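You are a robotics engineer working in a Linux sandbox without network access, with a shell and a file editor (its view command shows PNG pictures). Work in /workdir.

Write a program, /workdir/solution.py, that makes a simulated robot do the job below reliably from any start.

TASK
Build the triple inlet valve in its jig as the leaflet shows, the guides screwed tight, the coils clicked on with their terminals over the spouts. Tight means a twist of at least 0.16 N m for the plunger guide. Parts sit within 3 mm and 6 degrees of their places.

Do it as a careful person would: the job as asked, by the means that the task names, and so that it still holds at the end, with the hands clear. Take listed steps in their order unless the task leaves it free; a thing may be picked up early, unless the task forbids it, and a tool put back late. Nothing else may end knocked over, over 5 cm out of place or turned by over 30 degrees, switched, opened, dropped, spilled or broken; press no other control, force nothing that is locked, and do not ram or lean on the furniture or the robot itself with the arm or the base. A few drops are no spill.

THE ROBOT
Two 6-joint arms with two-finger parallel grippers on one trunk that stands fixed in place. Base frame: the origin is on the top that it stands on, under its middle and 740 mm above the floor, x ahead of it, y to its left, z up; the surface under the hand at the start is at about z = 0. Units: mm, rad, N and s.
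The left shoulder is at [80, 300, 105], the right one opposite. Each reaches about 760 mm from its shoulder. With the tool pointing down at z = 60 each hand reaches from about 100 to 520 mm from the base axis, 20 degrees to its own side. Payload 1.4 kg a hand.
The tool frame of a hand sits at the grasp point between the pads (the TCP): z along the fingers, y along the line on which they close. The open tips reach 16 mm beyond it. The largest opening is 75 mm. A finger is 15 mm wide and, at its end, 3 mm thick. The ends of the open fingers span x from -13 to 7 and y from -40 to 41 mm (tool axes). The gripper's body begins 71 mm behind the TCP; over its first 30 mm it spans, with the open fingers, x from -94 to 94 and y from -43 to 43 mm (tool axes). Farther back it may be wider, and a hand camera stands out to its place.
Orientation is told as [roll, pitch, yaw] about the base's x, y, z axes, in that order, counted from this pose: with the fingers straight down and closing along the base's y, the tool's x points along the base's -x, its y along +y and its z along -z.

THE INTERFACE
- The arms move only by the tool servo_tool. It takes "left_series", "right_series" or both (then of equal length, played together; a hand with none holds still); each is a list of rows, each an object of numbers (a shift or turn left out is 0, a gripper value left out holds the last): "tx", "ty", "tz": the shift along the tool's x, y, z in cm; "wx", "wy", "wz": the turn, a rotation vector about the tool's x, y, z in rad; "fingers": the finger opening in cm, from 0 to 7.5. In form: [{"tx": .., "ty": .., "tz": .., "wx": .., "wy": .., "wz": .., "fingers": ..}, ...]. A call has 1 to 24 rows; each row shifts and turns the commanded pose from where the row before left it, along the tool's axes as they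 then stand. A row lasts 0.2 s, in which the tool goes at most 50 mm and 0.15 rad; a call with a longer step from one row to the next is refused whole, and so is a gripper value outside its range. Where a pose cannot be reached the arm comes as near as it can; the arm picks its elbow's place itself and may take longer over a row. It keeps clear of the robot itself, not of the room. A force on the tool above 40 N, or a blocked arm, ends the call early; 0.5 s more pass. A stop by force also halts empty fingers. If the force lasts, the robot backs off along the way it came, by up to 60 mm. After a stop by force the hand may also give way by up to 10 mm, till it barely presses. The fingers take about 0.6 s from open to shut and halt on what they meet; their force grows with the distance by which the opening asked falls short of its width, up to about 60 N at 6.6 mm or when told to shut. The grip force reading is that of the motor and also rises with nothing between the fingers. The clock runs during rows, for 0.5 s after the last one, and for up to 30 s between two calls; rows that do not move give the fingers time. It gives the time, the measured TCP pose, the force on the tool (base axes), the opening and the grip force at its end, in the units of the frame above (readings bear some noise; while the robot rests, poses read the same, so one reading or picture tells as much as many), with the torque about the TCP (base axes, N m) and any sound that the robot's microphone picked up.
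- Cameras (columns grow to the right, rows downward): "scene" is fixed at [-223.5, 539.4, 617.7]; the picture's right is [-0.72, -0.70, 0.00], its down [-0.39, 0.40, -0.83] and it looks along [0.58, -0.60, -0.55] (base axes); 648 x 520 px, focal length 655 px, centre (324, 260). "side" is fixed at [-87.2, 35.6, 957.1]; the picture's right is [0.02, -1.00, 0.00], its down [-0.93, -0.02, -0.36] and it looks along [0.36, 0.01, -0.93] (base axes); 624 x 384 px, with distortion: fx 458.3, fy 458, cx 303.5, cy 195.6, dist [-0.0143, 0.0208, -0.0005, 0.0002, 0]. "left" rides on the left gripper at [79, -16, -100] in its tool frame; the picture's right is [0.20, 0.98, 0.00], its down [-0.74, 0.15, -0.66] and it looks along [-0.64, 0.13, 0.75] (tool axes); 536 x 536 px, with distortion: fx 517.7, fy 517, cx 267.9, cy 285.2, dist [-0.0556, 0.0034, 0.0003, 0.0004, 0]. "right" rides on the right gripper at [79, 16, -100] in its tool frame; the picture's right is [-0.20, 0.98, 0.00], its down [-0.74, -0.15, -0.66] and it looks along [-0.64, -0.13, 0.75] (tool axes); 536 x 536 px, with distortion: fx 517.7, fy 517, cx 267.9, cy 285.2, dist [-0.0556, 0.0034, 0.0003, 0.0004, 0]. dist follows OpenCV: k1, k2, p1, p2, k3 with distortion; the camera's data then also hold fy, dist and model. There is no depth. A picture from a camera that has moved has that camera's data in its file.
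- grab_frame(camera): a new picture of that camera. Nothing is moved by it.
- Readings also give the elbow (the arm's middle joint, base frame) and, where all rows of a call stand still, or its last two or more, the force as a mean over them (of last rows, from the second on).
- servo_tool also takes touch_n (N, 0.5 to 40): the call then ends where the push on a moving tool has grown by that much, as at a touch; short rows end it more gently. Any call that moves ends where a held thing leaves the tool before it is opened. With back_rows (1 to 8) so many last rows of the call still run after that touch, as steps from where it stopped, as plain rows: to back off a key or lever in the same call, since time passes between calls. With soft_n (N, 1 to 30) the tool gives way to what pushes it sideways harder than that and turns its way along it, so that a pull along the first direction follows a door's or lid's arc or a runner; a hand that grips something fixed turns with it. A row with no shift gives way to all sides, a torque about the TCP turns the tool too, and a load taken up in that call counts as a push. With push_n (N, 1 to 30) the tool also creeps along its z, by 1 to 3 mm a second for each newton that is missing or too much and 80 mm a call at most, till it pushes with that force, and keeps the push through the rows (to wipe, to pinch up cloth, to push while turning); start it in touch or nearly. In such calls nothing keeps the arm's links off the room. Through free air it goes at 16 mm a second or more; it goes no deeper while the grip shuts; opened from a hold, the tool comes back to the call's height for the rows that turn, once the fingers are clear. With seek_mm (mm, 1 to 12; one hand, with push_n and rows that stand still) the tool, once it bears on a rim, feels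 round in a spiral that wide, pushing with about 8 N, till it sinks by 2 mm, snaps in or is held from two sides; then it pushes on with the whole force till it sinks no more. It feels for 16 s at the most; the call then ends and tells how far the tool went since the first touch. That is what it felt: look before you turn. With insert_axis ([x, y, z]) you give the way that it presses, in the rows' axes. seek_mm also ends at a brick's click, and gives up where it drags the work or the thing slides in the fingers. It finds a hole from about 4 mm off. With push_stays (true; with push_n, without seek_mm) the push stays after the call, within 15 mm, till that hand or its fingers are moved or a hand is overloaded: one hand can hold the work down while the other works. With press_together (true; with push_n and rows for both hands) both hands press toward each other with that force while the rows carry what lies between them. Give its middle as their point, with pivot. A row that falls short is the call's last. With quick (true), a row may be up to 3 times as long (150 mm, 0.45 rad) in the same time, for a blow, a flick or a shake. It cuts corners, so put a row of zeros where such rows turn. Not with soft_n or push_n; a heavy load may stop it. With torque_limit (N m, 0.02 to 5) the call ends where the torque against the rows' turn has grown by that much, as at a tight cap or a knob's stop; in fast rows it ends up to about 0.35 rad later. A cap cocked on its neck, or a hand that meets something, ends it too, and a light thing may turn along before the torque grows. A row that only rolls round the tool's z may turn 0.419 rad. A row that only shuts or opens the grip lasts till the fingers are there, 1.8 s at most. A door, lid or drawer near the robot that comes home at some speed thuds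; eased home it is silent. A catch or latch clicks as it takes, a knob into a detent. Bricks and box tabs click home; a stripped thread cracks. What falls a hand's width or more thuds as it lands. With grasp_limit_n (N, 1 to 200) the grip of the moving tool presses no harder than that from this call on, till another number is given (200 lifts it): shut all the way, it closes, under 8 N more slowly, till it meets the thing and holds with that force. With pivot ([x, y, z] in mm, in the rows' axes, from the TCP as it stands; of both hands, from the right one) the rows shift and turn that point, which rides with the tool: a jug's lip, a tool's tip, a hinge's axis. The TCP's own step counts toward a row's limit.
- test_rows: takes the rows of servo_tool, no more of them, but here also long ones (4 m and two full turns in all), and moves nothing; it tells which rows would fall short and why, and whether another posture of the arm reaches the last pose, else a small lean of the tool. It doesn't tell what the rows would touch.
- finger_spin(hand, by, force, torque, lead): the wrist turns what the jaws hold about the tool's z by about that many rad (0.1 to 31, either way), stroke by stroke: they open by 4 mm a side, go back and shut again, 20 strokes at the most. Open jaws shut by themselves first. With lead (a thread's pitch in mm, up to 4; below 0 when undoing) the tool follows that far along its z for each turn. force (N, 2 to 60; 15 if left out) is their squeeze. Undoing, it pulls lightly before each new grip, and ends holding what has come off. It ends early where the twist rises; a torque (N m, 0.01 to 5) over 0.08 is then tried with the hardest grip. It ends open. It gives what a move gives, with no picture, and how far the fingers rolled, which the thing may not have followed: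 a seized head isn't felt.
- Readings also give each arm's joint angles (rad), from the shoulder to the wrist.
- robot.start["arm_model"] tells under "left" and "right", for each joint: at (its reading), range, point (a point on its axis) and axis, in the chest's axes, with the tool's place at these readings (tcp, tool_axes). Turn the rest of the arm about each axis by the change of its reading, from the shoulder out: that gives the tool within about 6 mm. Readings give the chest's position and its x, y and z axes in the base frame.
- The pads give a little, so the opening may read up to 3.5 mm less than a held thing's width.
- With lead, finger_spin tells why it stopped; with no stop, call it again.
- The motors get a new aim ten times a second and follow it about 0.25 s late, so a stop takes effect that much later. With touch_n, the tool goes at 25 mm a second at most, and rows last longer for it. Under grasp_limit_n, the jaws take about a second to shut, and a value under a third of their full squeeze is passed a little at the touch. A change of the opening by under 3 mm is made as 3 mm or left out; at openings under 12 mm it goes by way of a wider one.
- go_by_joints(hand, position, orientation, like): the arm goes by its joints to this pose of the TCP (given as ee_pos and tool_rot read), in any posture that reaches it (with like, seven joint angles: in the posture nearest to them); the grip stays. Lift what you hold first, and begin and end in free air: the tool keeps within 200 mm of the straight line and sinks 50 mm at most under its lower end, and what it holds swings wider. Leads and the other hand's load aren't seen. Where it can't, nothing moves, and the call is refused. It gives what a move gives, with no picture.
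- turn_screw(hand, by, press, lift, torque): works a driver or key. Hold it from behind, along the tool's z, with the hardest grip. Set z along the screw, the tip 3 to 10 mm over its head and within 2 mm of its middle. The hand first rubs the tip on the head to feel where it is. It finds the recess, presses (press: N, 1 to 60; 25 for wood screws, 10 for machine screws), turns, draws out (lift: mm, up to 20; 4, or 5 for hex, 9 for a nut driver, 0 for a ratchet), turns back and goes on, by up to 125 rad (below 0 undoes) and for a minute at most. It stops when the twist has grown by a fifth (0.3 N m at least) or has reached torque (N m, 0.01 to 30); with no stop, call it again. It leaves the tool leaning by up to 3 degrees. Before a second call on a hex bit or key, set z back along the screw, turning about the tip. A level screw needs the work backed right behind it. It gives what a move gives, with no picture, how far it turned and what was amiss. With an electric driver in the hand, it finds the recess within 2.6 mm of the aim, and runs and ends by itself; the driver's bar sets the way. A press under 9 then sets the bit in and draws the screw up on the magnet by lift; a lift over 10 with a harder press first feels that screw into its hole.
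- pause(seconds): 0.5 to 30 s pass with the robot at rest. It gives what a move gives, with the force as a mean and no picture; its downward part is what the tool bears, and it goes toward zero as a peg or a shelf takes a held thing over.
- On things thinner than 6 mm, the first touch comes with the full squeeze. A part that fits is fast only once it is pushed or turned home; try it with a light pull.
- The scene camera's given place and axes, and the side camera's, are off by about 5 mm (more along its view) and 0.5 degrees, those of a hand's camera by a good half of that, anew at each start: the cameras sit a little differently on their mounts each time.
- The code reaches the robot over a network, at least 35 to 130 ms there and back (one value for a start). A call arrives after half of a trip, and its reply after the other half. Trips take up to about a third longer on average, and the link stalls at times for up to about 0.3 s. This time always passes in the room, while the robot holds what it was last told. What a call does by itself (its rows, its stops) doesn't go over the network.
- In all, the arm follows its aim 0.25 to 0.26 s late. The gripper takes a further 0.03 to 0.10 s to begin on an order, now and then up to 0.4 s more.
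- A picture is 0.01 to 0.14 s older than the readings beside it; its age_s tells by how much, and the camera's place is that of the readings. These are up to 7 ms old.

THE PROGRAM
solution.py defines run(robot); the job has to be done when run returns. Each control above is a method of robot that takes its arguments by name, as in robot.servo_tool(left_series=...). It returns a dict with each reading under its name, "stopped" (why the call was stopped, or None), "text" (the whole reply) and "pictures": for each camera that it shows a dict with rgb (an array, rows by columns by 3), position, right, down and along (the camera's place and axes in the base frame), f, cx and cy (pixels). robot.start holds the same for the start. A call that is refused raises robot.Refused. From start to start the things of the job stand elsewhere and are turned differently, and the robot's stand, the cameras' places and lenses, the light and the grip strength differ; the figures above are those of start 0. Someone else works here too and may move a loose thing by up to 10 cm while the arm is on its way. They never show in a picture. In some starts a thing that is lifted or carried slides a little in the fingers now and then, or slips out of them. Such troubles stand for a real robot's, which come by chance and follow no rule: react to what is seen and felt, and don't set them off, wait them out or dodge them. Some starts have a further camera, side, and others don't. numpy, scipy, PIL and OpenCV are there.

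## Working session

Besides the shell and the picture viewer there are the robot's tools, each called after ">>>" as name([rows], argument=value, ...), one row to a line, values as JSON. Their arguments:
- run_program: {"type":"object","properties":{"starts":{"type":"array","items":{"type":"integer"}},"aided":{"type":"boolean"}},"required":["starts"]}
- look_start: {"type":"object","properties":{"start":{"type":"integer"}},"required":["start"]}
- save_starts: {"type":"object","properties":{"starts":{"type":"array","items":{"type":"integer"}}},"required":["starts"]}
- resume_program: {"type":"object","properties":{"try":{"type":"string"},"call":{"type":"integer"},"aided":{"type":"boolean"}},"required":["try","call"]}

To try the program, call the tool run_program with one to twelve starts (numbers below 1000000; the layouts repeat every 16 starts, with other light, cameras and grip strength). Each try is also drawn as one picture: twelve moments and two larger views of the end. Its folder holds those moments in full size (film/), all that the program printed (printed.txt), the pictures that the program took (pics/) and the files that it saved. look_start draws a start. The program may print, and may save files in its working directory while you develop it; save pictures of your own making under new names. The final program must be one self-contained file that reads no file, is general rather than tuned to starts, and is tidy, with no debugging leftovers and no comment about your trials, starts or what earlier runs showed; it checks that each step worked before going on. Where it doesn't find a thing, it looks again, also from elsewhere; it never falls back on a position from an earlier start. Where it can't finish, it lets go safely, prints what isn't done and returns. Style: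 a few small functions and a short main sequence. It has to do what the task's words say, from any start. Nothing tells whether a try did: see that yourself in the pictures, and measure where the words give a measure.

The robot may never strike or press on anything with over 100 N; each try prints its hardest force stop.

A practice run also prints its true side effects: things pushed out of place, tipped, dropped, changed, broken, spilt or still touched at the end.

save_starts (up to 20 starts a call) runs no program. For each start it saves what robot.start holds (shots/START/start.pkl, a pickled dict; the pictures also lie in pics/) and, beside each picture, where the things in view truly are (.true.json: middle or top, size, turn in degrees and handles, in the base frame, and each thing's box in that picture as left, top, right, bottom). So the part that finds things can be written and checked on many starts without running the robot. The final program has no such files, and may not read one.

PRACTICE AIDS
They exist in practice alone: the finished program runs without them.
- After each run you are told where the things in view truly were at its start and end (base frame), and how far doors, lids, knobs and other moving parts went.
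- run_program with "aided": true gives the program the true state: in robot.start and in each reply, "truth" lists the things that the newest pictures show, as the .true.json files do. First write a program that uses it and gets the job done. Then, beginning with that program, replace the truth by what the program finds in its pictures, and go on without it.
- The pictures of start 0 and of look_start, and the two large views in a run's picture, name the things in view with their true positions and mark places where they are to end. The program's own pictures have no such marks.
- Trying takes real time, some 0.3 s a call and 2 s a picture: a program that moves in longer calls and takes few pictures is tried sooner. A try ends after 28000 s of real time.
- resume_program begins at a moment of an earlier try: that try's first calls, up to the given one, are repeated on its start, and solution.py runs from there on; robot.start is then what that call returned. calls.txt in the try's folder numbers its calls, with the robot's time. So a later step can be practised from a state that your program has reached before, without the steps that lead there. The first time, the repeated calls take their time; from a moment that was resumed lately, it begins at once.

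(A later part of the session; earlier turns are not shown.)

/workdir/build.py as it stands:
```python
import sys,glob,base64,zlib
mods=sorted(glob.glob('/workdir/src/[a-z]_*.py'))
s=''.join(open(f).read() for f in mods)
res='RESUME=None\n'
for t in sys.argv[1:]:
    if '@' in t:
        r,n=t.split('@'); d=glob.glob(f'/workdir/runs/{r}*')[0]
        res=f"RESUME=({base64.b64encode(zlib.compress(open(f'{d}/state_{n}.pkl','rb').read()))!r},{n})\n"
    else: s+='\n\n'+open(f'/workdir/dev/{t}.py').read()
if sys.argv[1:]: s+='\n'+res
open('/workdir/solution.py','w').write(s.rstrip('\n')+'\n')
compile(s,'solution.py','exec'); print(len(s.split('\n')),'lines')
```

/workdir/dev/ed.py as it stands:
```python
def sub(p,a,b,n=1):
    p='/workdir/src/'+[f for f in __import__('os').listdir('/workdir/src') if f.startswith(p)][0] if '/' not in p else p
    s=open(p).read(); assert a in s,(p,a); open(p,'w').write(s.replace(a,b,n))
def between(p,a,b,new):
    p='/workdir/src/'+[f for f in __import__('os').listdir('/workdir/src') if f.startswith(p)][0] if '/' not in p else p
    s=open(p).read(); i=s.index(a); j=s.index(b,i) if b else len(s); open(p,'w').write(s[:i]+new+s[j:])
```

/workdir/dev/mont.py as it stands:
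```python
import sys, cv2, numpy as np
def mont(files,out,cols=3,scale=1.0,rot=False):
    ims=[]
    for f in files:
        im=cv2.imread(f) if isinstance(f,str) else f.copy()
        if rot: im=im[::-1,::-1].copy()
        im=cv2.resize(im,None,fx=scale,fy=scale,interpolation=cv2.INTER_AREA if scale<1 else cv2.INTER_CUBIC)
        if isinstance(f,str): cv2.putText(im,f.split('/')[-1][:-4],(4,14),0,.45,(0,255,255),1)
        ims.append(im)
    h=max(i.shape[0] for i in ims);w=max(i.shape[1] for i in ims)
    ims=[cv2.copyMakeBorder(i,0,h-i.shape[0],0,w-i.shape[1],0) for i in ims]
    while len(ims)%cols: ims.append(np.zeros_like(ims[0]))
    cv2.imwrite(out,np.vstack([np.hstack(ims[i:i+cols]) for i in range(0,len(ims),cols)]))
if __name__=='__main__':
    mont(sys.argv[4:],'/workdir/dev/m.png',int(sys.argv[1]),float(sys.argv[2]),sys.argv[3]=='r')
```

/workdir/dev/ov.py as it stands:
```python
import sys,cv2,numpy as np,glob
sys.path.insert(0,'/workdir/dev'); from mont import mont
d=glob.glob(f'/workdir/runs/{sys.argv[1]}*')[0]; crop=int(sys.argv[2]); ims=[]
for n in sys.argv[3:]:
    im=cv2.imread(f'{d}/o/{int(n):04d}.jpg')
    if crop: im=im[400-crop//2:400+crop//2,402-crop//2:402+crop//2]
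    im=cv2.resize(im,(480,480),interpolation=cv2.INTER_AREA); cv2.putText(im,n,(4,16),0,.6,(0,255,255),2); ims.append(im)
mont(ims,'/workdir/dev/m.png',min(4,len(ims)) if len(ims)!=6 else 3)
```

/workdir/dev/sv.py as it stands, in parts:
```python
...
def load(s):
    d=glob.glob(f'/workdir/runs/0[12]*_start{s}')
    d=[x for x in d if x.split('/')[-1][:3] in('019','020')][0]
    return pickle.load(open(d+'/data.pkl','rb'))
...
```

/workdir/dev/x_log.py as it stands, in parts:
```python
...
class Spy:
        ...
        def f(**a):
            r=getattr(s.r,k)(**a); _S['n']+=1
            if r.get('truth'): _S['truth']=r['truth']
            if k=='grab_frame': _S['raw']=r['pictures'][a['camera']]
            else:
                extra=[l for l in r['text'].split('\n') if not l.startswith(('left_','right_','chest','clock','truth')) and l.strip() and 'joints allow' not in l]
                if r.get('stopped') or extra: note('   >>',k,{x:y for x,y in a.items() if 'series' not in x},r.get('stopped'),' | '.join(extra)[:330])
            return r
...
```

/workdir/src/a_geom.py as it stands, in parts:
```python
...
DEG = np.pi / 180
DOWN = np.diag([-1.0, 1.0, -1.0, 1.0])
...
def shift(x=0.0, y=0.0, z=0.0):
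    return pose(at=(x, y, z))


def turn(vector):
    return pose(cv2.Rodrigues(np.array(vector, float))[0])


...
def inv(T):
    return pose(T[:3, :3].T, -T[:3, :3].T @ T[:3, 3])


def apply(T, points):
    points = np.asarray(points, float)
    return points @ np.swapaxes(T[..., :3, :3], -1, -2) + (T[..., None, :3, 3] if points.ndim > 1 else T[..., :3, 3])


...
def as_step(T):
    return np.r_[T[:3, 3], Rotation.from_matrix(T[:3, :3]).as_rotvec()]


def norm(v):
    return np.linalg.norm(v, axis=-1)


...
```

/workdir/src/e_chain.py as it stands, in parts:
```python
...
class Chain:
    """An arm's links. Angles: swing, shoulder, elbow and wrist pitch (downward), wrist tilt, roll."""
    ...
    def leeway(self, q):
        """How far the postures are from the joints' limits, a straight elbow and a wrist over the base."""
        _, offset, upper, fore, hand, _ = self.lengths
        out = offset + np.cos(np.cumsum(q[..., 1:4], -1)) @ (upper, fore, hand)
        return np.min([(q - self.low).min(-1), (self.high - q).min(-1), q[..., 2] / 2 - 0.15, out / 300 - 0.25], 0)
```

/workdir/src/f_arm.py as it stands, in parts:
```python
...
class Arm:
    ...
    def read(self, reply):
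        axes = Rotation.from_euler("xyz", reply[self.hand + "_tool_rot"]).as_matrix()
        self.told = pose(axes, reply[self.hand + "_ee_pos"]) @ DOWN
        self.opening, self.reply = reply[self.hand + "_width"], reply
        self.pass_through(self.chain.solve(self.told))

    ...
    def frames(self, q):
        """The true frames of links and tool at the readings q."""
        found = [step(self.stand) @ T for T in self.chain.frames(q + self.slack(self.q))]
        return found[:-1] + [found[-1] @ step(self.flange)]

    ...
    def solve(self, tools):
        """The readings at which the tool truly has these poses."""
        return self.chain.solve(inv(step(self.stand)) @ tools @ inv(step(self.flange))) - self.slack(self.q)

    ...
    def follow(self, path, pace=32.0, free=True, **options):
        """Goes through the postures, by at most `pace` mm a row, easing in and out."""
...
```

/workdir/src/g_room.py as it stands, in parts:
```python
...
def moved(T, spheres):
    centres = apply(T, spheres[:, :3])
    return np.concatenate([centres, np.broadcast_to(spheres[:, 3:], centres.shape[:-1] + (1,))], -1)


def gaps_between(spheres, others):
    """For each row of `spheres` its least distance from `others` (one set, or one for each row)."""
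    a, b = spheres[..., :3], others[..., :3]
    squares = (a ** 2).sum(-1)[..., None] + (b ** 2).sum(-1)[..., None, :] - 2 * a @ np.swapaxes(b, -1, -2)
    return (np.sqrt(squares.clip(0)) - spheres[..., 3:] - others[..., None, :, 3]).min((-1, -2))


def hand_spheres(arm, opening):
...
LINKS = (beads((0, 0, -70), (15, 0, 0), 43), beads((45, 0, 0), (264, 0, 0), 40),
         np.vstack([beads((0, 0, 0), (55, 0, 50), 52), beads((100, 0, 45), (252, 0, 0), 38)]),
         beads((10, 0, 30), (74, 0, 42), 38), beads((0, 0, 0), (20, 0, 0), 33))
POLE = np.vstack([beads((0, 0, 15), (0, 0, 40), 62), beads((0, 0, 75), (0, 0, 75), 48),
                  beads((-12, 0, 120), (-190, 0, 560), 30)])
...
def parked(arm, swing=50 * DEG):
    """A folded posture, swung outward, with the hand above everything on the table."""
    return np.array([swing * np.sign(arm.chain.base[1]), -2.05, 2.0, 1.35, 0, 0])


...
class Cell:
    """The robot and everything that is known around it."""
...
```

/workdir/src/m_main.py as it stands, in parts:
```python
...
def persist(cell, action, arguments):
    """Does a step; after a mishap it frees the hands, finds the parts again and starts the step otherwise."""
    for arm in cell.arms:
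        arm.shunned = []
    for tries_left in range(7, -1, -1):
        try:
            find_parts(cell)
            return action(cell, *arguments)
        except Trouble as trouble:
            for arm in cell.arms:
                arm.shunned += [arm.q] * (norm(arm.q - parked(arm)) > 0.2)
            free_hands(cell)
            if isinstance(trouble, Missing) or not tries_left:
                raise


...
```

View /workdir/runs/025_start32/film.png

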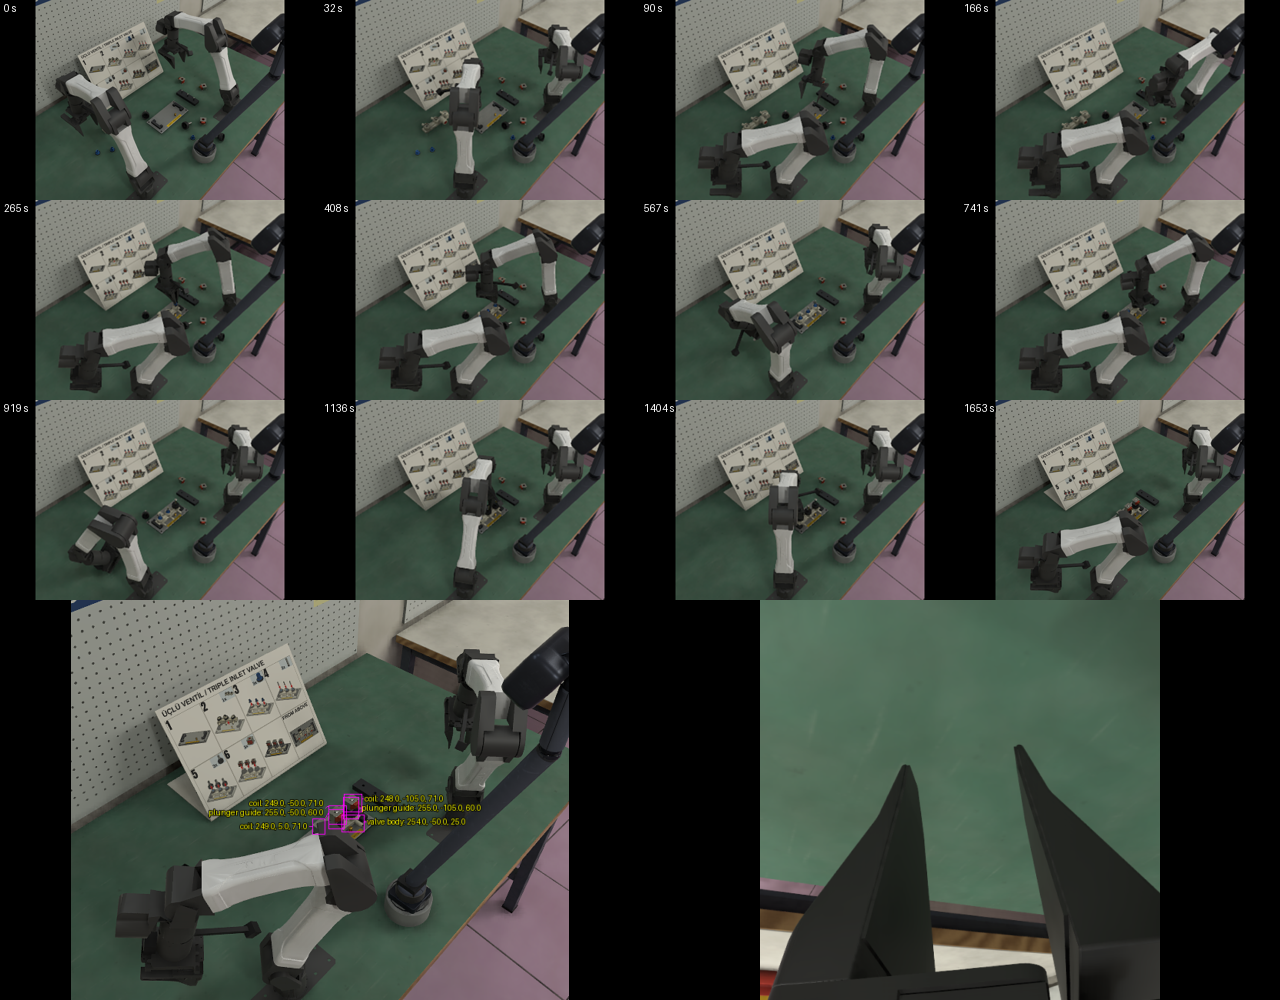

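```bash
cd /workdir && grep -A14 "STEP fit_diaphragm (0.0" runs/025_start40/log.txt | cut -c1-250; grep -A12 "STEP fit_coil (-55" runs/025_start42/log.txt | cut -c1-200; grep "identify coil" runs/025_start42/log.txt | cut -c1-150; python3 dev/ov.py 025_start42 0 637
```

```text
[ 138   200s] STEP fit_diaphragm (0.0,)
[ 138   200s] CHECKPOINT fit_diaphragm
[ 138   200s] find_parts
[ 138   200s] take
[ 138   200s] fetch diaphragm@[  1. 231.  10.]
[ 138   200s]  pick left diaphragm@[  1. 231.  10.]
[ 138   200s]   reach_for left diaphragm@[  1. 231.  10.]
[ 139   201s]      fingers 27 -> 26.9 0.0 crept [ 0.2 -0.2  0. ]
[ 141   203s]       >> servo_tool {} None left hand out of reach, approached as far as the arm can: row 7 (row 7: the arm would meet the robot's body; short by 19.0 mm and 0.087 rad)
[ 141   203s]    FOLLOW failed [-1.33 -1.81  1.79  1.41 -0.23 -0.29] -> [[-1.89 -1.94  2.2   1.49 -0.07 -0.31]] at [-1.73 -1.91  2.1   1.47 -0.12 -0.3 ] [1.735, -0.335, 0.0, 2.34, 1.225, 1.456, 0.297]
[ 141   203s]    !! TROUBLE in reach_for : the arm was stopped on its way
[ 141   203s]   !! TROUBLE in pick : the arm was stopped on its way
[ 141   203s]  !! TROUBLE in fetch : the arm was stopped on its way
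[ 141   203s] Traceback (most recent call last):
  File "solution.py", line 1655, in persist
[ 632  1094s] STEP fit_coil (-55.0,)
[ 632  1094s] CHECKPOINT fit_coil
[ 632  1094s] find_parts
[ 632  1094s] take
[ 632  1094s] fetch coil@[ 253. -494.   12.]
[ 632  1094s]  pick right coil@[ 253. -494.   12.]
[ 632  1094s]   reach_for right coil@[ 253. -494.   12.]
[ 633  1095s]      fingers 43.8 -> 43.3 0.1 crept [-1.56  1.41 -2.12]
[ 637  1101s]      see coil NO s=0.01 WIDE (4.7 8.3 0.1 -0.0 0.0 0.3)
[ 637  1101s]    !! TROUBLE in reach_for : the coil is not where it was
[ 637  1101s]   !! TROUBLE in pick : the coil is not where it was
[ 637  1101s]  !! TROUBLE in fetch : the coil is not where it was
[ 637  1101s] Traceback (most recent call last):
[  48    69s]    identify coil [ 399. -189.    0.] True 1.0s ['0.66@0:-116', '0.51@0:64', '0.34@0:160']
[  54    78s]    identify coil [210.  72.   0.] False 1.0s ['0.32@0:17', '0.31@0:-53', '0.31@0:-169', '0.29@0:-67', '0.28@0:-175', '0.26@0:-170']
[  70   103s]    identify coil [ 399. -366.    0.] True 1.0s ['0.71@0:67', '0.50@0:-113', '0.40@0:157']
[  72   106s]    identify coil [ 267. -483.    0.] True 1.1s ['0.68@0:19', '0.53@0:-161', '0.42@0:110']
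```

View /workdir/dev/m.png

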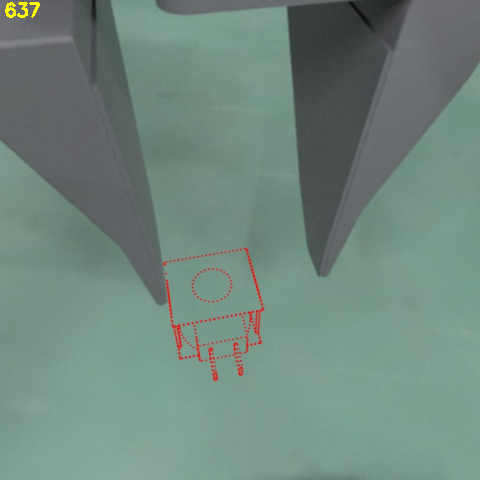

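```bash
cd /workdir && python3 - <<'E'
exec(open('/workdir/dev/ed.py').read())
sub('m_','''                arm.shunned += [arm.q] * (norm(arm.q - parked(arm)) > 0.2)
''','''                if norm(arm.q - parked(arm)) > 0.2:
                    arm.shunned.append(arm.q)
''')
E
cat > dev/x_probe.py <<'E'
import pickle,time
def run(robot):
    cell=Cell(robot); f=open('log.txt','w'); out=[]; rng=np.random.default_rng(1)
    for arm in cell.arms: arm.follow([parked(arm)],42)
    for arm in cell.arms:
        s=np.sign(arm.chain.base[1]); q0=np.array([-s*1.0,-1.7,1.6,1.4,0,0]); arm.follow([q0],42)
        t0=time.time(); n=0
        while n<(900 if s>0 else 300):
            p=np.array([rng.uniform(-90,190),s*rng.uniform(-170,330),rng.uniform(5,70)])
            T=shift(*p)@turn(Z*rng.uniform(-np.pi,np.pi))@DOWN@turn(Y*rng.choice([0,0,20,-20,40,-40])*DEG)
            q=arm.chain.solve(T)
            if arm.chain.leeway(q)<0.03: continue
            qh=arm.chain.solve(shift(z=120)@T)
            if arm.chain.leeway(qh)<0.0: qh=np.r_[q[0],-1.7,1.6,1.4,q[4:]]
            qs=np.vstack([np.linspace(arm.q,qh,9)[1:],np.linspace(qh,q,17)[1:]])
            poses=[arm.command,*arm.chain.frames(qs)[-1]]
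            rows=[dict(zip(("tx","ty","tz","wx","wy","wz"),(as_step(inv(a)@b)*(.1,.1,.1,1,1,1)).tolist())) for a,b in zip(poses,poses[1:])]
            try: r=robot.test_rows(**{arm.hand+'_series':rows})
            except robot.Refused as e: print('refused',e,file=f); n+=1; continue
            out.append((arm.hand,qs,r['text'])); n+=1
            if n<6: print(arm.hand,p,r['text'],file=f,flush=True)
            if time.time()-t0>(420 if s>0 else 140): break
        arm.follow([parked(arm)],42)
    pickle.dump((out,{k:v for k,v in robot.start.items() if k!='pictures'}),open('probe.pkl','wb'))
E
python3 build.py x_probe
```

```text
1705 lines
```

>>> run_program(starts=[8], aided=true)

```text
start 8: the program ran to its end; ended at 99 s after 1206 calls; force stops 0; side effects: none; picture: runs/026_start8/film.png
truly, at the start (base frame, mm): valve body middle [30.0, 473.0, 17.0], turned 152.0 degrees; diaphragm middle [316.0, 237.0, 10.0], turned 172.0 degrees; diaphragm middle [5.0, 228.0, 10.0], turned 106.0 degrees; diaphragm middle [302.0, 300.0, 10.0], turned 43.0 degrees; plunger guide middle [457.0, -153.0, 14.0], turned -46.0 degrees; coil middle [113.0, -3.0, 12.0], turned -141.0 degrees; plunger guide middle [370.0, -190.0, 14.0], turned -49.0 degrees; coil middle [321.0, -31.0, 12.0], turned -39.0 degrees; plunger guide middle [134.0, -115.0, 14.0], turned -140.0 degrees; coil middle [316.0, 150.0, 12.0], turned 24.0 degrees; leaflet middle [466.0, 283.0, 133.0], turned -91.0 degrees
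truly, at the end (base frame, mm): valve body middle [30.0, 473.0, 17.0], turned 152.0 degrees; diaphragm middle [316.0, 237.0, 10.0], turned 172.0 degrees; diaphragm middle [5.0, 228.0, 10.0], turned 106.0 degrees; diaphragm middle [302.0, 300.0, 10.0], turned 43.0 degrees; plunger guide middle [457.0, -153.0, 14.0], turned -46.0 degrees; coil middle [113.0, -3.0, 12.0], turned -141.0 degrees; plunger guide middle [370.0, -190.0, 14.0], turned -49.0 degrees; coil middle [321.0, -31.0, 12.0], turned -39.0 degrees; plunger guide middle [134.0, -115.0, 14.0], turned -140.0 degrees; coil middle [316.0, 150.0, 12.0], turned 24.0 degrees; leaflet middle [466.0, 283.0, 133.0], turned -91.0 degrees
```

```bash
cd /workdir; cut -c1-900 runs/026_start8/log.txt | head -30; python3 -c "
import pickle,re,collections
o,s=pickle.load(open('runs/026_start8/probe.pkl','rb')); print(len(o))
c=collections.Counter(x for h,q,t in o for x in set(re.findall(r'row N: ([^;)]*)',re.sub(r'\d+\.?\d*','N',t)))); print(c)"
```

```text
left [-82.28344829 206.75655434  39.97931536] left hand would fall short: row 4, 5, 6, 7, 8 (row 4: the arm would meet the robot's body; short by 9.0 mm and 0.017 rad; another posture of the arm reaches the last pose)
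left [-5.1054478  56.74894474 13.71271032] left hand would fall short: row 7, 8, 9, 10, 11, 12, 13, 14, 15, 16, 17, 18, 19, 20, 21, 22, 23, 24 (row 7: the arm would meet the robot's body; short by 4.0 mm and 0.017 rad; no clear posture reaches the last pose from here)
left [184.60641594 310.82859683  52.11134615] every row is in reach
left [-12.47046287 -89.67399561  68.04515186] left hand would fall short: row 7, 8, 9, 10, 11, 12, 13, 14, 15, 16, 17, 18, 19, 20, 21, 22, 23, 24 (row 7: the arm would meet the robot's body; short by 26.0 mm and 0.14 rad; another posture of the arm reaches the last pose)
left [-78.91399453  94.29463163  34.85683239] left hand would fall short: row 4, 5, 6, 7, 8, 9, 10, 11, 12, 13, 14, 15, 16, 17, 18, 19, 20, 21, 22, 23, 24 (row 4: the arm would meet the robot's body; short by 7.0 mm and 0.035 rad; another posture of the arm reaches the last pose)
right [-6.24959096 59.70319644 56.26729249] right hand would fall short: row 7, 8, 9, 10, 11, 12, 13, 14, 15, 16, 17, 18, 19, 20, 21, 22, 23, 24 (row 7: the arm would meet the robot's body; short by 17.0 mm and 0.035 rad; no clear posture reaches the last pose from here)
right [84.55529386 79.49961898 25.84938376] every row is in reach
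right [-78.87243558 -64.66537612  51.95345613] right hand would fall short: row 5, 6, 7, 8, 9, 10, 11, 12, 13, 14, 15, 16, 17, 18, 19, 20, 21, 22, 23, 24 (row 5: the arm would meet the robot's body; short by 10.0 mm and 0.035 rad; no clear posture reaches the last pose from here; it does with the tool turned by [0.524, 0.052, 0.0] rad about the base axes)
right [-39.33727525 145.32021402  44.67533865] right hand would fall short: row 7, 8, 13, 14, 15, 16, 17, 18, 19, 20, 21, 22, 23, 24 (row 7: the arm would meet the robot's body; short by 25.0 mm and 0.052 rad; no clear posture reaches the last pose from here; it does with the tool turned by [0.157, -0.209, 0.0] rad about the base axes)
right [  62.05513253 -196.06428421   68.98980497] right hand would fall short: row 7, 8, 9, 10, 11, 12, 13, 14, 15, 16, 17, 18, 19, 20, 21, 22, 23, 24 (row 7: the arm would meet the robot's body; short by 21.0 mm and 0.157 rad; no clear posture reaches the last pose from here; it does with the tool turned by [-0.262, 0.0, 0.0] rad about the base axes)
1200
Counter({"the arm would meet the robot's body": 792, 'the arm would meet the other arm': 24})
```

```bash
cd /workdir && cat > dev/pr.py <<'E'
exec(open('/workdir/dev/lib.py').read())
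import re
o,s=pickle.load(open('runs/026_start8/probe.pkl','rb'))
ch={h:Chain(s,h) for h in('left','right')}
Q=[];L=[];Hd=[];Sh=[]
for h,qs,t in o:
    m=re.search(r'\(row (\d+): ([^;]*); short by ([\d.]+) mm',t)
    if m and 'other arm' in m[2]: continue
    k=int(m[1]) if m else 25
    for i in range(max(0,k-4),min(k,24)): Q.append(qs[i]); L.append(i==k-1); Hd.append(h)
Q=np.array(Q);L=np.array(L);Hd=np.array(Hd)
F=np.array([ch[h].frames(q) for h,q in zip(Hd,Q)])
if __name__=='__main__':
    print(len(Q),L.sum())
    import matplotlib; matplotlib.use('Agg'); import matplotlib.pyplot as P
E
python3 -c "import matplotlib" ; python3 -c "import sklearn"; cat >> dev/pr.py <<'E'
E
sed -i '/matplotlib/d' dev/pr.py; cat >> dev/pr.py <<'E'
    ims=[]
    for name,pts in (('tcp',F[:,6,:3,3]),('body',apply(F[:,6],np.array([0,0,-100.]))),('wrist',F[:,4,:3,3])):
      for ax in (1,2):
        im=np.full((520,520,3),255,np.uint8)
        for p,l,h in zip(pts,L,Hd):
            if h!='left': continue
            u,v=(260-p[1]*.8+60,330-p[0]*.8) if ax==1 else (260+p[0]*.8,500-p[2]*.8)
            cv2.circle(im,(int(u),int(v)),2 if l else 1,(0,0,255) if l else (0,160,0),-1)
        if ax==1: cv2.circle(im,(320,330),50,(0,0,0),1); cv2.circle(im,(320-240,330-64),30,(0,0,0),1)
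        cv2.putText(im,name+' xy'*(ax==1)+' xz'*(ax==2),(4,16),0,.6,0,1); ims.append(im)
    mont(ims[::2]+ims[1::2],'dev/m.png',3)
E
python3 dev/pr.py
```

```text
4288 792Traceback (most recent call last):
  File "<string>", line 1, in <module>
    import matplotlib
ModuleNotFoundError: No module named 'matplotlib'
Traceback (most recent call last):
  File "<string>", line 1, in <module>
    import sklearn
ModuleNotFoundError: No module named 'sklearn'
```

View /workdir/dev/m.png

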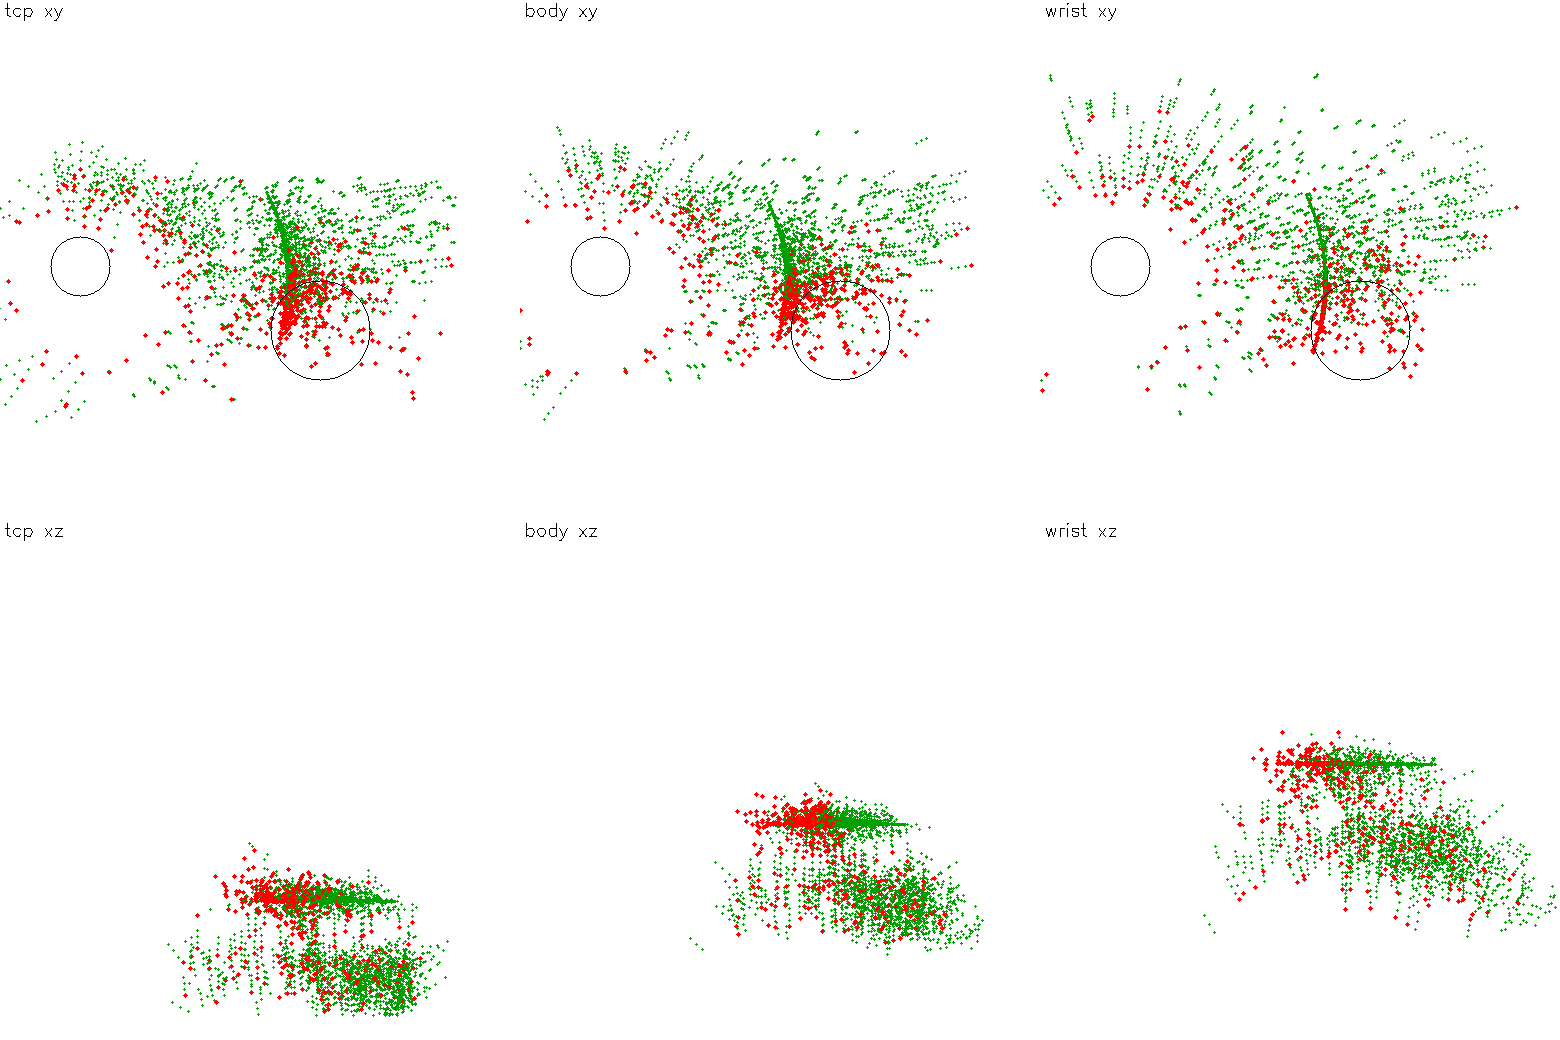

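```bash
cd /workdir && cat > dev/pr2.py <<'E'
__name__='x'; exec(open('/workdir/dev/pr.py').read())
class A: pass
arms={}
for h in ch:
    a=A(); a.mount=shift(79,-16 if h=='left' else 16,-100); arms[h]=a
HS={h:hand_spheres(arms[h],75) for h in ch}
hand=np.array([moved(f[6],HS[h]) for f,h in zip(F,Hd)])
links=[moved(F[:,i],LINKS[i]) for i in range(5)]
def rep(name,d):
    print(name,'pos pct',np.percentile(d[L],[5,25,50,75,90,95,99]).round(),'neg pct',np.percentile(d[~L],[.2,1,3,5,10,25]).round())
allsp=np.concatenate([hand,*links[1:]],1)
dp=gaps_between(allsp,POLE); db=gaps_between(hand,np.concatenate(links[:2],1))
d=np.minimum(dp,db); rep('all',d)
for nm,m,dd in(('pole',dp<db,dp),('own',db<=dp,db)):
    print(nm,m.sum(),'pos',np.percentile(dd[m&L],[5,25,50,75,90,95,99]).round(),'neg',np.percentile(dd[m&~L],[.2,1,3,5,10,25]).round())
    for lo in range(-20,80,5): k=m&(dd>=lo)&(dd<lo+5); print('  ',lo,(k&L).sum(),(k&~L).sum())
E
python3 dev/pr2.py
```

```text
all pos pct [-28. -17. -10.  -0.  10.  22.  40.] neg pct [-17. -12.  -9.  -6.  -1.  10.]
pole 3248 pos [-29. -19. -12.  -6.   0.   3.  28.] neg [-18. -13. -10.  -8.  -3.   7.]
   -20 111 15
   -15 137 57
   -10 114 131
   -5 62 163
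   0 40 189
   5 7 192
   10 2 150
   15 4 155
   20 1 139
   25 3 151
   30 0 177
   35 2 154
   40 1 170
   45 0 115
   50 0 104
   55 0 97
   60 1 104
   65 2 83
   70 0 65
   75 0 43
own 1040 pos [-9.  0.  7. 15. 31. 37. 42.] neg [-6. -4.  1.  4.  8. 16.]
   -20 0 0
   -15 6 0
   -10 13 5
   -5 25 14
   0 30 31
   5 38 67
   10 22 86
   15 6 79
   20 12 77
   25 6 76
   30 7 69
   35 8 71
   40 3 69
   45 1 39
   50 0 41
   55 0 26
   60 0 16
   65 0 18
   70 0 18
   75 0 7
```

```bash
cd /workdir && cat > dev/pr3.py <<'E'
exec(open('/workdir/dev/pr2.py').read().split('def rep')[0])
allsp=np.concatenate([hand,*links[1:]],1)
dp=gaps_between(allsp,POLE); d0=gaps_between(hand,links[0]); d1=gaps_between(hand,links[1])
k=np.flatnonzero(L&(dp>8)&(np.minimum(d0,d1)>8))
for i in k[np.argsort(-np.minimum(np.minimum(d0,d1),dp)[k])][:45]:
    b=ch[Hd[i]].base
    print(Hd[i][0],Q[i],'tcp',F[i,6,:3,3].round(),'r',round(norm((F[i,6,:3,3]-b)[:2])),'d',round(dp[i]),round(d0[i]),round(d1[i]))
E
python3 dev/pr3.py
```

```text
l [-1.48 -0.85  0.94  1.34 -0.32  1.16] tcp [  89. -161.   33.] r 462 d 70 339 226
l [-1.38 -0.49  0.39  1.67  0.   -0.44] tcp [ 127. -160.   14.] r 465 d 65 329 139
l [-1.44 -0.83  1.02  1.38  0.   -1.96] tcp [  81. -164.   10.] r 465 d 64 321 223
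l [-0.79 -1.58  2.02  1.53 -0.33 -0.42] tcp [ 95. 165.  70.] r 140 d 87 48 58
l [-1.03 -2.15  2.45  0.57  0.04 -0.04] tcp [185.  99.  38.] r 237 d 93 44 83
l [-1.23 -1.95  2.24  1.35 -0.34  1.77] tcp [ 98. 147.  33.] r 158 d 57 42 62
r [ 1.78 -1.85  2.34  1.28 -0.67 -1.26] tcp [ 169. -153.   68.] r 183 d 49 41 65
r [ 1.72 -1.8   2.31  1.24 -0.62 -1.03] tcp [ 168. -159.   58.] r 178 d 40 49 66
l [-1.34 -1.78  2.05  1.48 -0.31 -0.39] tcp [ 24. 162.  79.] r 143 d 40 48 54
l [-1.4  -2.07  2.29  1.2  -0.31  1.1 ] tcp [ 73. 142.  38.] r 158 d 46 39 67
l [ 1.4  -1.92  2.12  1.41  0.2   0.61] tcp [ 24. 440.  72.] r 144 d 191 40 39
l [-1.48 -2.    2.24  1.33  0.    1.45] tcp [117. 155.  44.] r 156 d 50 39 61
l [-2.08 -1.98  2.3   1.29  0.7  -1.63] tcp [ 53. 136.  39.] r 164 d 37 40 67
l [-1.27 -1.44  2.21  1.32  0.44  0.6 ] tcp [178. 233.  23.] r 136 d 64 37 41
r [ 0.96 -1.83  2.26  1.27  0.29  0.99] tcp [  65. -147.   38.] r 153 d 58 37 59
r [ 0.52 -1.57  2.17  1.42  0.45  0.62] tcp [ 103. -164.   51.] r 143 d 94 37 49
r [ 1.42 -2.34  2.51  0.8  -0.38  0.49] tcp [ 129. -120.   36.] r 192 d 62 36 78
r [ 1.51 -1.97  2.13  1.41  0.   -0.78] tcp [  98. -167.   67.] r 138 d 64 35 45
l [-0.61 -1.7   2.33  1.23 -0.54 -0.79] tcp [ 81. 149.  35.] r 152 d 70 34 59
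l [-1.01 -1.88  2.13  1.43 -0.25 -0.76] tcp [ 67. 157.  70.] r 143 d 68 34 48
r [-1.66 -1.73  2.03  1.53  0.21  0.26] tcp [  96. -421.   76.] r 126 d 234 45 33
l [-1.55 -1.98  2.14  1.41  0.   -0.83] tcp [ 30. 165.  67.] r 139 d 52 33 50
l [-1.24 -2.09  2.18  1.42 -0.35  1.43] tcp [ 93. 154.  67.] r 150 d 79 32 52
r [ 2.16 -2.27  2.43  1.14  0.65 -1.13] tcp [ -78. -218.   41.] r 160 d 100 31 64
l [-0.6  -1.95  2.34  1.26 -0.32 -1.18] tcp [108. 156.  37.] r 151 d 105 30 57
r [ 1.49 -1.56  2.15  1.42 -0.37 -0.49] tcp [ 148. -203.   46.] r 131 d 35 36 29
l [-0.35 -1.62  2.35  1.25 -0.55 -0.82] tcp [103. 162.  29.] r 144 d 103 29 54
l [-1.89 -2.01  2.16  1.42  0.   -0.62] tcp [ -3. 193.  66.] r 124 d 54 29 47
r [ 1.74 -1.94  2.29  1.22  0.    1.37] tcp [  -8. -156.   24.] r 159 d 29 45 72
l [-0.5  -1.87  2.21  1.41 -0.28 -0.93] tcp [122. 174.  58.] r 141 d 123 28 43
l [-1.45 -0.76  0.9   1.43  0.   -0.68] tcp [  86. -126.   13.] r 427 d 28 310 197
l [ 1.27 -1.75  2.08  1.55 -0.22 -0.28] tcp [136. 380.  74.] r 110 d 231 27 29
l [-2.79 -2.3   2.48  1.12 -0.65  1.14] tcp [-93. 317.  30.] r 154 d 151 27 61
r [ 1.33 -2.01  2.37  1.19  0.35  1.63] tcp [   1. -130.   40.] r 180 d 25 36 69
l [-1.53 -1.82  2.08  1.46 -0.09 -0.24] tcp [ 39. 177.  66.] r 125 d 32 44 25
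r [ 1.29 -1.27  1.87  1.67  0.12  0.14] tcp [  69. -177.   61.] r 124 d 25 50 31
l [-1.14 -1.92  2.12  1.49 -0.18 -0.54] tcp [ 58. 178.  76.] r 122 d 82 24 41
r [-2.29 -1.73  2.13  1.49  0.22  0.26] tcp [  30. -404.   58.] r 109 d 230 29 24
l [-1.98 -1.92  2.18  1.5   0.29  0.99] tcp [ 94. 168.  74.] r 136 d 51 23 35
l [-1.58 -2.17  2.19  1.43  0.33 -1.22] tcp [ 73. 163.  72.] r 138 d 76 23 42
r [ 1.14 -1.97  2.27  1.41 -0.32  2.  ] tcp [ 132. -177.   29.] r 143 d 44 22 42
l [-1.44 -2.07  2.2   1.45  0.   -0.42] tcp [ 55. 196.  66.] r 104 d 70 22 23
r [ 1.49 -1.74  2.28  1.46  0.57  0.87] tcp [ -51. -206.   70.] r 145 d 47 22 34
r [ 1.02 -2.    2.28  1.29  0.    0.86] tcp [  96. -177.   35.] r 128 d 90 21 49
l [-0.74 -1.38  2.16  1.39 -0.25 -0.31] tcp [ 85. 204.  19.] r 100 d 106 21 32
```

```bash
cd /workdir && cat > dev/pr4.py <<'E'
exec(open('/workdir/dev/pr2.py').read().split('def rep')[0])
from scipy.optimize import minimize
allsp=np.concatenate([hand,*links[1:]],1); far=np.concatenate([hand,*links[2:]],1)
d1=gaps_between(hand,links[1]); d0=gaps_between(hand,links[0])
def boxd(S,c,half):
    e=abs(S[...,:3]-c)-half
    return (norm(e.clip(0))+e.max(-1).clip(max=0)-S[...,3]).min(-1)
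def dist(p):
    a,b,h,x0,m,mp,m1,m0,r1,h1,r2=p
    db=np.min([boxd(hand,np.array([80+x0,y,0]),np.array([a,b,h])) for y in(300,-300)],0)-m
    rad=np.hypot(allsp[...,0],allsp[...,1]); dc=(np.hypot((rad-r1).clip(0),(allsp[...,2]-h1).clip(0))-allsp[...,3]).min(1)-r2
    return np.array([db,dpole-mp,d1-m1,d0-m0,dc])
dpole=gaps_between(allsp,POLE[3:])
def loss(p):
    d=dist(p).min(0)/3; return np.sum(np.logaddexp(0,np.where(L,d,-d)).clip(max=4))
p=np.array([36,100,67,0,5,-8,0,0,50,80,8.])
r=minimize(loss,p,method='Powell',options=dict(maxiter=4,xtol=.3,ftol=1e-3)); print(r.x,r.fun)
D=dist(r.x); d=D.min(0)
for j,n in enumerate(('box','pole','upper','link0','polebase')):
    m=D.argmin(0)==j; print(n,[(lo,int((m&L&(d>=lo)&(d<lo+5)).sum()),int((m&~L&(d>=lo)&(d<lo+5)).sum())) for lo in range(-20,35,5)])
k=np.flatnonzero(L&(d>8))
for i in k: print(Hd[i][0],Q[i],'tcp',F[i,6,:3,3].round(),D[:,i].round())
E
time python3 dev/pr4.py
```

```text
[ 14.98  97.58  52.42 -10.3    9.84  -3.61  -3.33   8.84  26.95  84.72   9.11] 748.9964630168872
box [(-20, 0, 0), (-15, 11, 0), (-10, 25, 1), (-5, 18, 10), (0, 17, 30), (5, 2, 57), (10, 2, 58), (15, 0, 53), (20, 0, 57), (25, 0, 48), (30, 0, 54)]
pole [(-20, 67, 1), (-15, 104, 5), (-10, 104, 15), (-5, 88, 60), (0, 74, 128), (5, 22, 157), (10, 4, 155), (15, 2, 138), (20, 1, 96), (25, 0, 94), (30, 0, 101)]
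upper [(-20, 0, 0), (-15, 2, 0), (-10, 4, 0), (-5, 12, 9), (0, 11, 19), (5, 2, 27), (10, 0, 24), (15, 0, 31), (20, 0, 21), (25, 0, 11), (30, 0, 11)]
link0 [(-20, 2, 0), (-15, 6, 0), (-10, 13, 5), (-5, 32, 15), (0, 23, 44), (5, 6, 60), (10, 0, 41), (15, 1, 49), (20, 1, 39), (25, 0, 41), (30, 0, 38)]
polebase [(-20, 0, 0), (-15, 1, 0), (-10, 3, 1), (-5, 25, 8), (0, 11, 49), (5, 8, 64), (10, 11, 54), (15, 1, 28), (20, 0, 23), (25, 0, 22), (30, 0, 35)]
l [-1.86 -1.83  1.86  1.45  0.43  0.98] tcp [100.  78. 142.] [101.  17. 115. 106.  84.]
l [-1.88 -1.89  1.65  1.53  0.19 -0.56] tcp [  2.  95. 172.] [131.  11. 109. 123.  83.]
l [-1.65 -1.84  1.7   1.36 -0.    0.01] tcp [ 40.  60. 154.] [148.  10.  84.  97.  53.]
l [-1.24 -1.23  1.66  1.49 -0.31 -0.4 ] tcp [67. 69. 50.] [ 86.  38. 108. 139.  13.]
l [-1.4  -0.97  1.17  1.48 -0.31 -1.08] tcp [ 37. -82.  56.] [ 48.  39. 213. 263.  19.]
l [-1.05 -1.48  2.09  0.97 -0.7  -1.56] tcp [63. 13. 52.] [ 86.  61. 158. 137.  14.]
l [-1.38 -1.06  1.52  1.62 -0.07 -0.08] tcp [86. 81. 36.] [ 92.  41.  79. 130.  13.]
l [-1.5  -0.85  1.21  1.36 -0.68 -1.33] tcp [ -52. -101.   41.] [ 22.  31. 224. 289.  13.]
l [-1.13 -1.15  1.65  1.17 -0.69 -1.41] tcp [ 71. -53.  52.] [ 96.  64. 211. 218.  12.]
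l [-1.92 -1.84  1.77  1.58 -0.   -0.74] tcp [-31. 136. 136.] [ 86.   9. 100.  87.  97.]
l [-1.76 -1.61  2.    1.71  0.49  0.68] tcp [139. 172. 110.] [39. 13. 45. 39. 62.]
l [-2.79 -2.3   2.48  1.12 -0.65  1.14] tcp [-93. 317.  30.] [ 26. 186.  65.  18. 176.]
l [-1.62 -1.7   1.6   1.4  -0.01  0.23] tcp [ 57.  40. 148.] [155.  10.  95. 115.  42.]
l [-1.5  -1.5   1.82  1.47  0.02  0.02] tcp [ 77. 117.  65.] [69. 14. 48. 67.  9.]
l [-1.55 -1.67  1.7   1.25 -0.64  1.11] tcp [ -2.   5. 133.] [147.   8. 169. 161.  24.]
l [-1.6  -1.7   2.24  1.06 -0.7  -1.52] tcp [-87. 111.  64.] [ 41.  29. 115.  85.  11.]
l [-1.91 -1.8   1.8   1.57  0.    1.51] tcp [ 32.  88. 122.] [ 83.  16. 108.  98.  25.]
l [-2.09 -1.82  1.69  1.6  -0.    0.38] tcp [-19. 130. 151.] [120.  10.  59.  96.  76.]
l [ 2.05 -1.92  2.37  1.39  0.64  1.08] tcp [-96. 318.  71.] [ 28. 222.  46.  10. 240.]
l [-1.37 -1.15  1.66  1.57 -0.11 -0.14] tcp [ 74. 106.  37.] [ 62.  46.  71. 109.  15.]
l [-1.55 -1.53  2.1   1.36 -0.61 -0.99] tcp [-63. 143.  65.] [42. 28. 86. 72. 10.]
r [ 1.48 -1.82  2.31  1.17  0.69  1.43] tcp [ -65. -132.   69.] [11. 48. 89. 54. 38.]
r [ 1.22 -1.03  1.43  1.55  0.58  0.89] tcp [47. 15. 62.] [110.  43. 175. 198.  11.]
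r [ 1.99 -1.88  1.71  1.59  0.22 -0.82] tcp [ -23. -124.  155.] [119.  22.  92. 102.  70.]
r [ 1.21 -1.62  2.02  1.22  0.35  1.44] tcp [ 47. -56.  55.] [ 71.  12. 129. 110.  10.]
r [ 1.2  -1.54  1.95  1.09  0.34  1.78] tcp [72. -0. 53.] [103.  40. 160. 142.  12.]
r [ 1.71 -1.6   2.35  0.96 -0.69 -1.36] tcp [ 174. -118.   25.] [ 19.  19. 107.  74.  15.]
r [-2.29 -1.73  2.13  1.49  0.22  0.26] tcp [  30. -404.   58.] [ 22. 251.  28.  21. 245.]
r [ 1.9  -1.86  2.25  1.18  0.   -0.92] tcp [  44. -145.   22.] [11. 31. 70. 40. 30.]
r [ 1.7  -2.12  2.35  0.68  0.22 -0.27] tcp [  5. -62.  60.] [13. 25. 79. 35. 10.]
real	0m19.716s
user	0m19.178s
sys	0m0.334s
```

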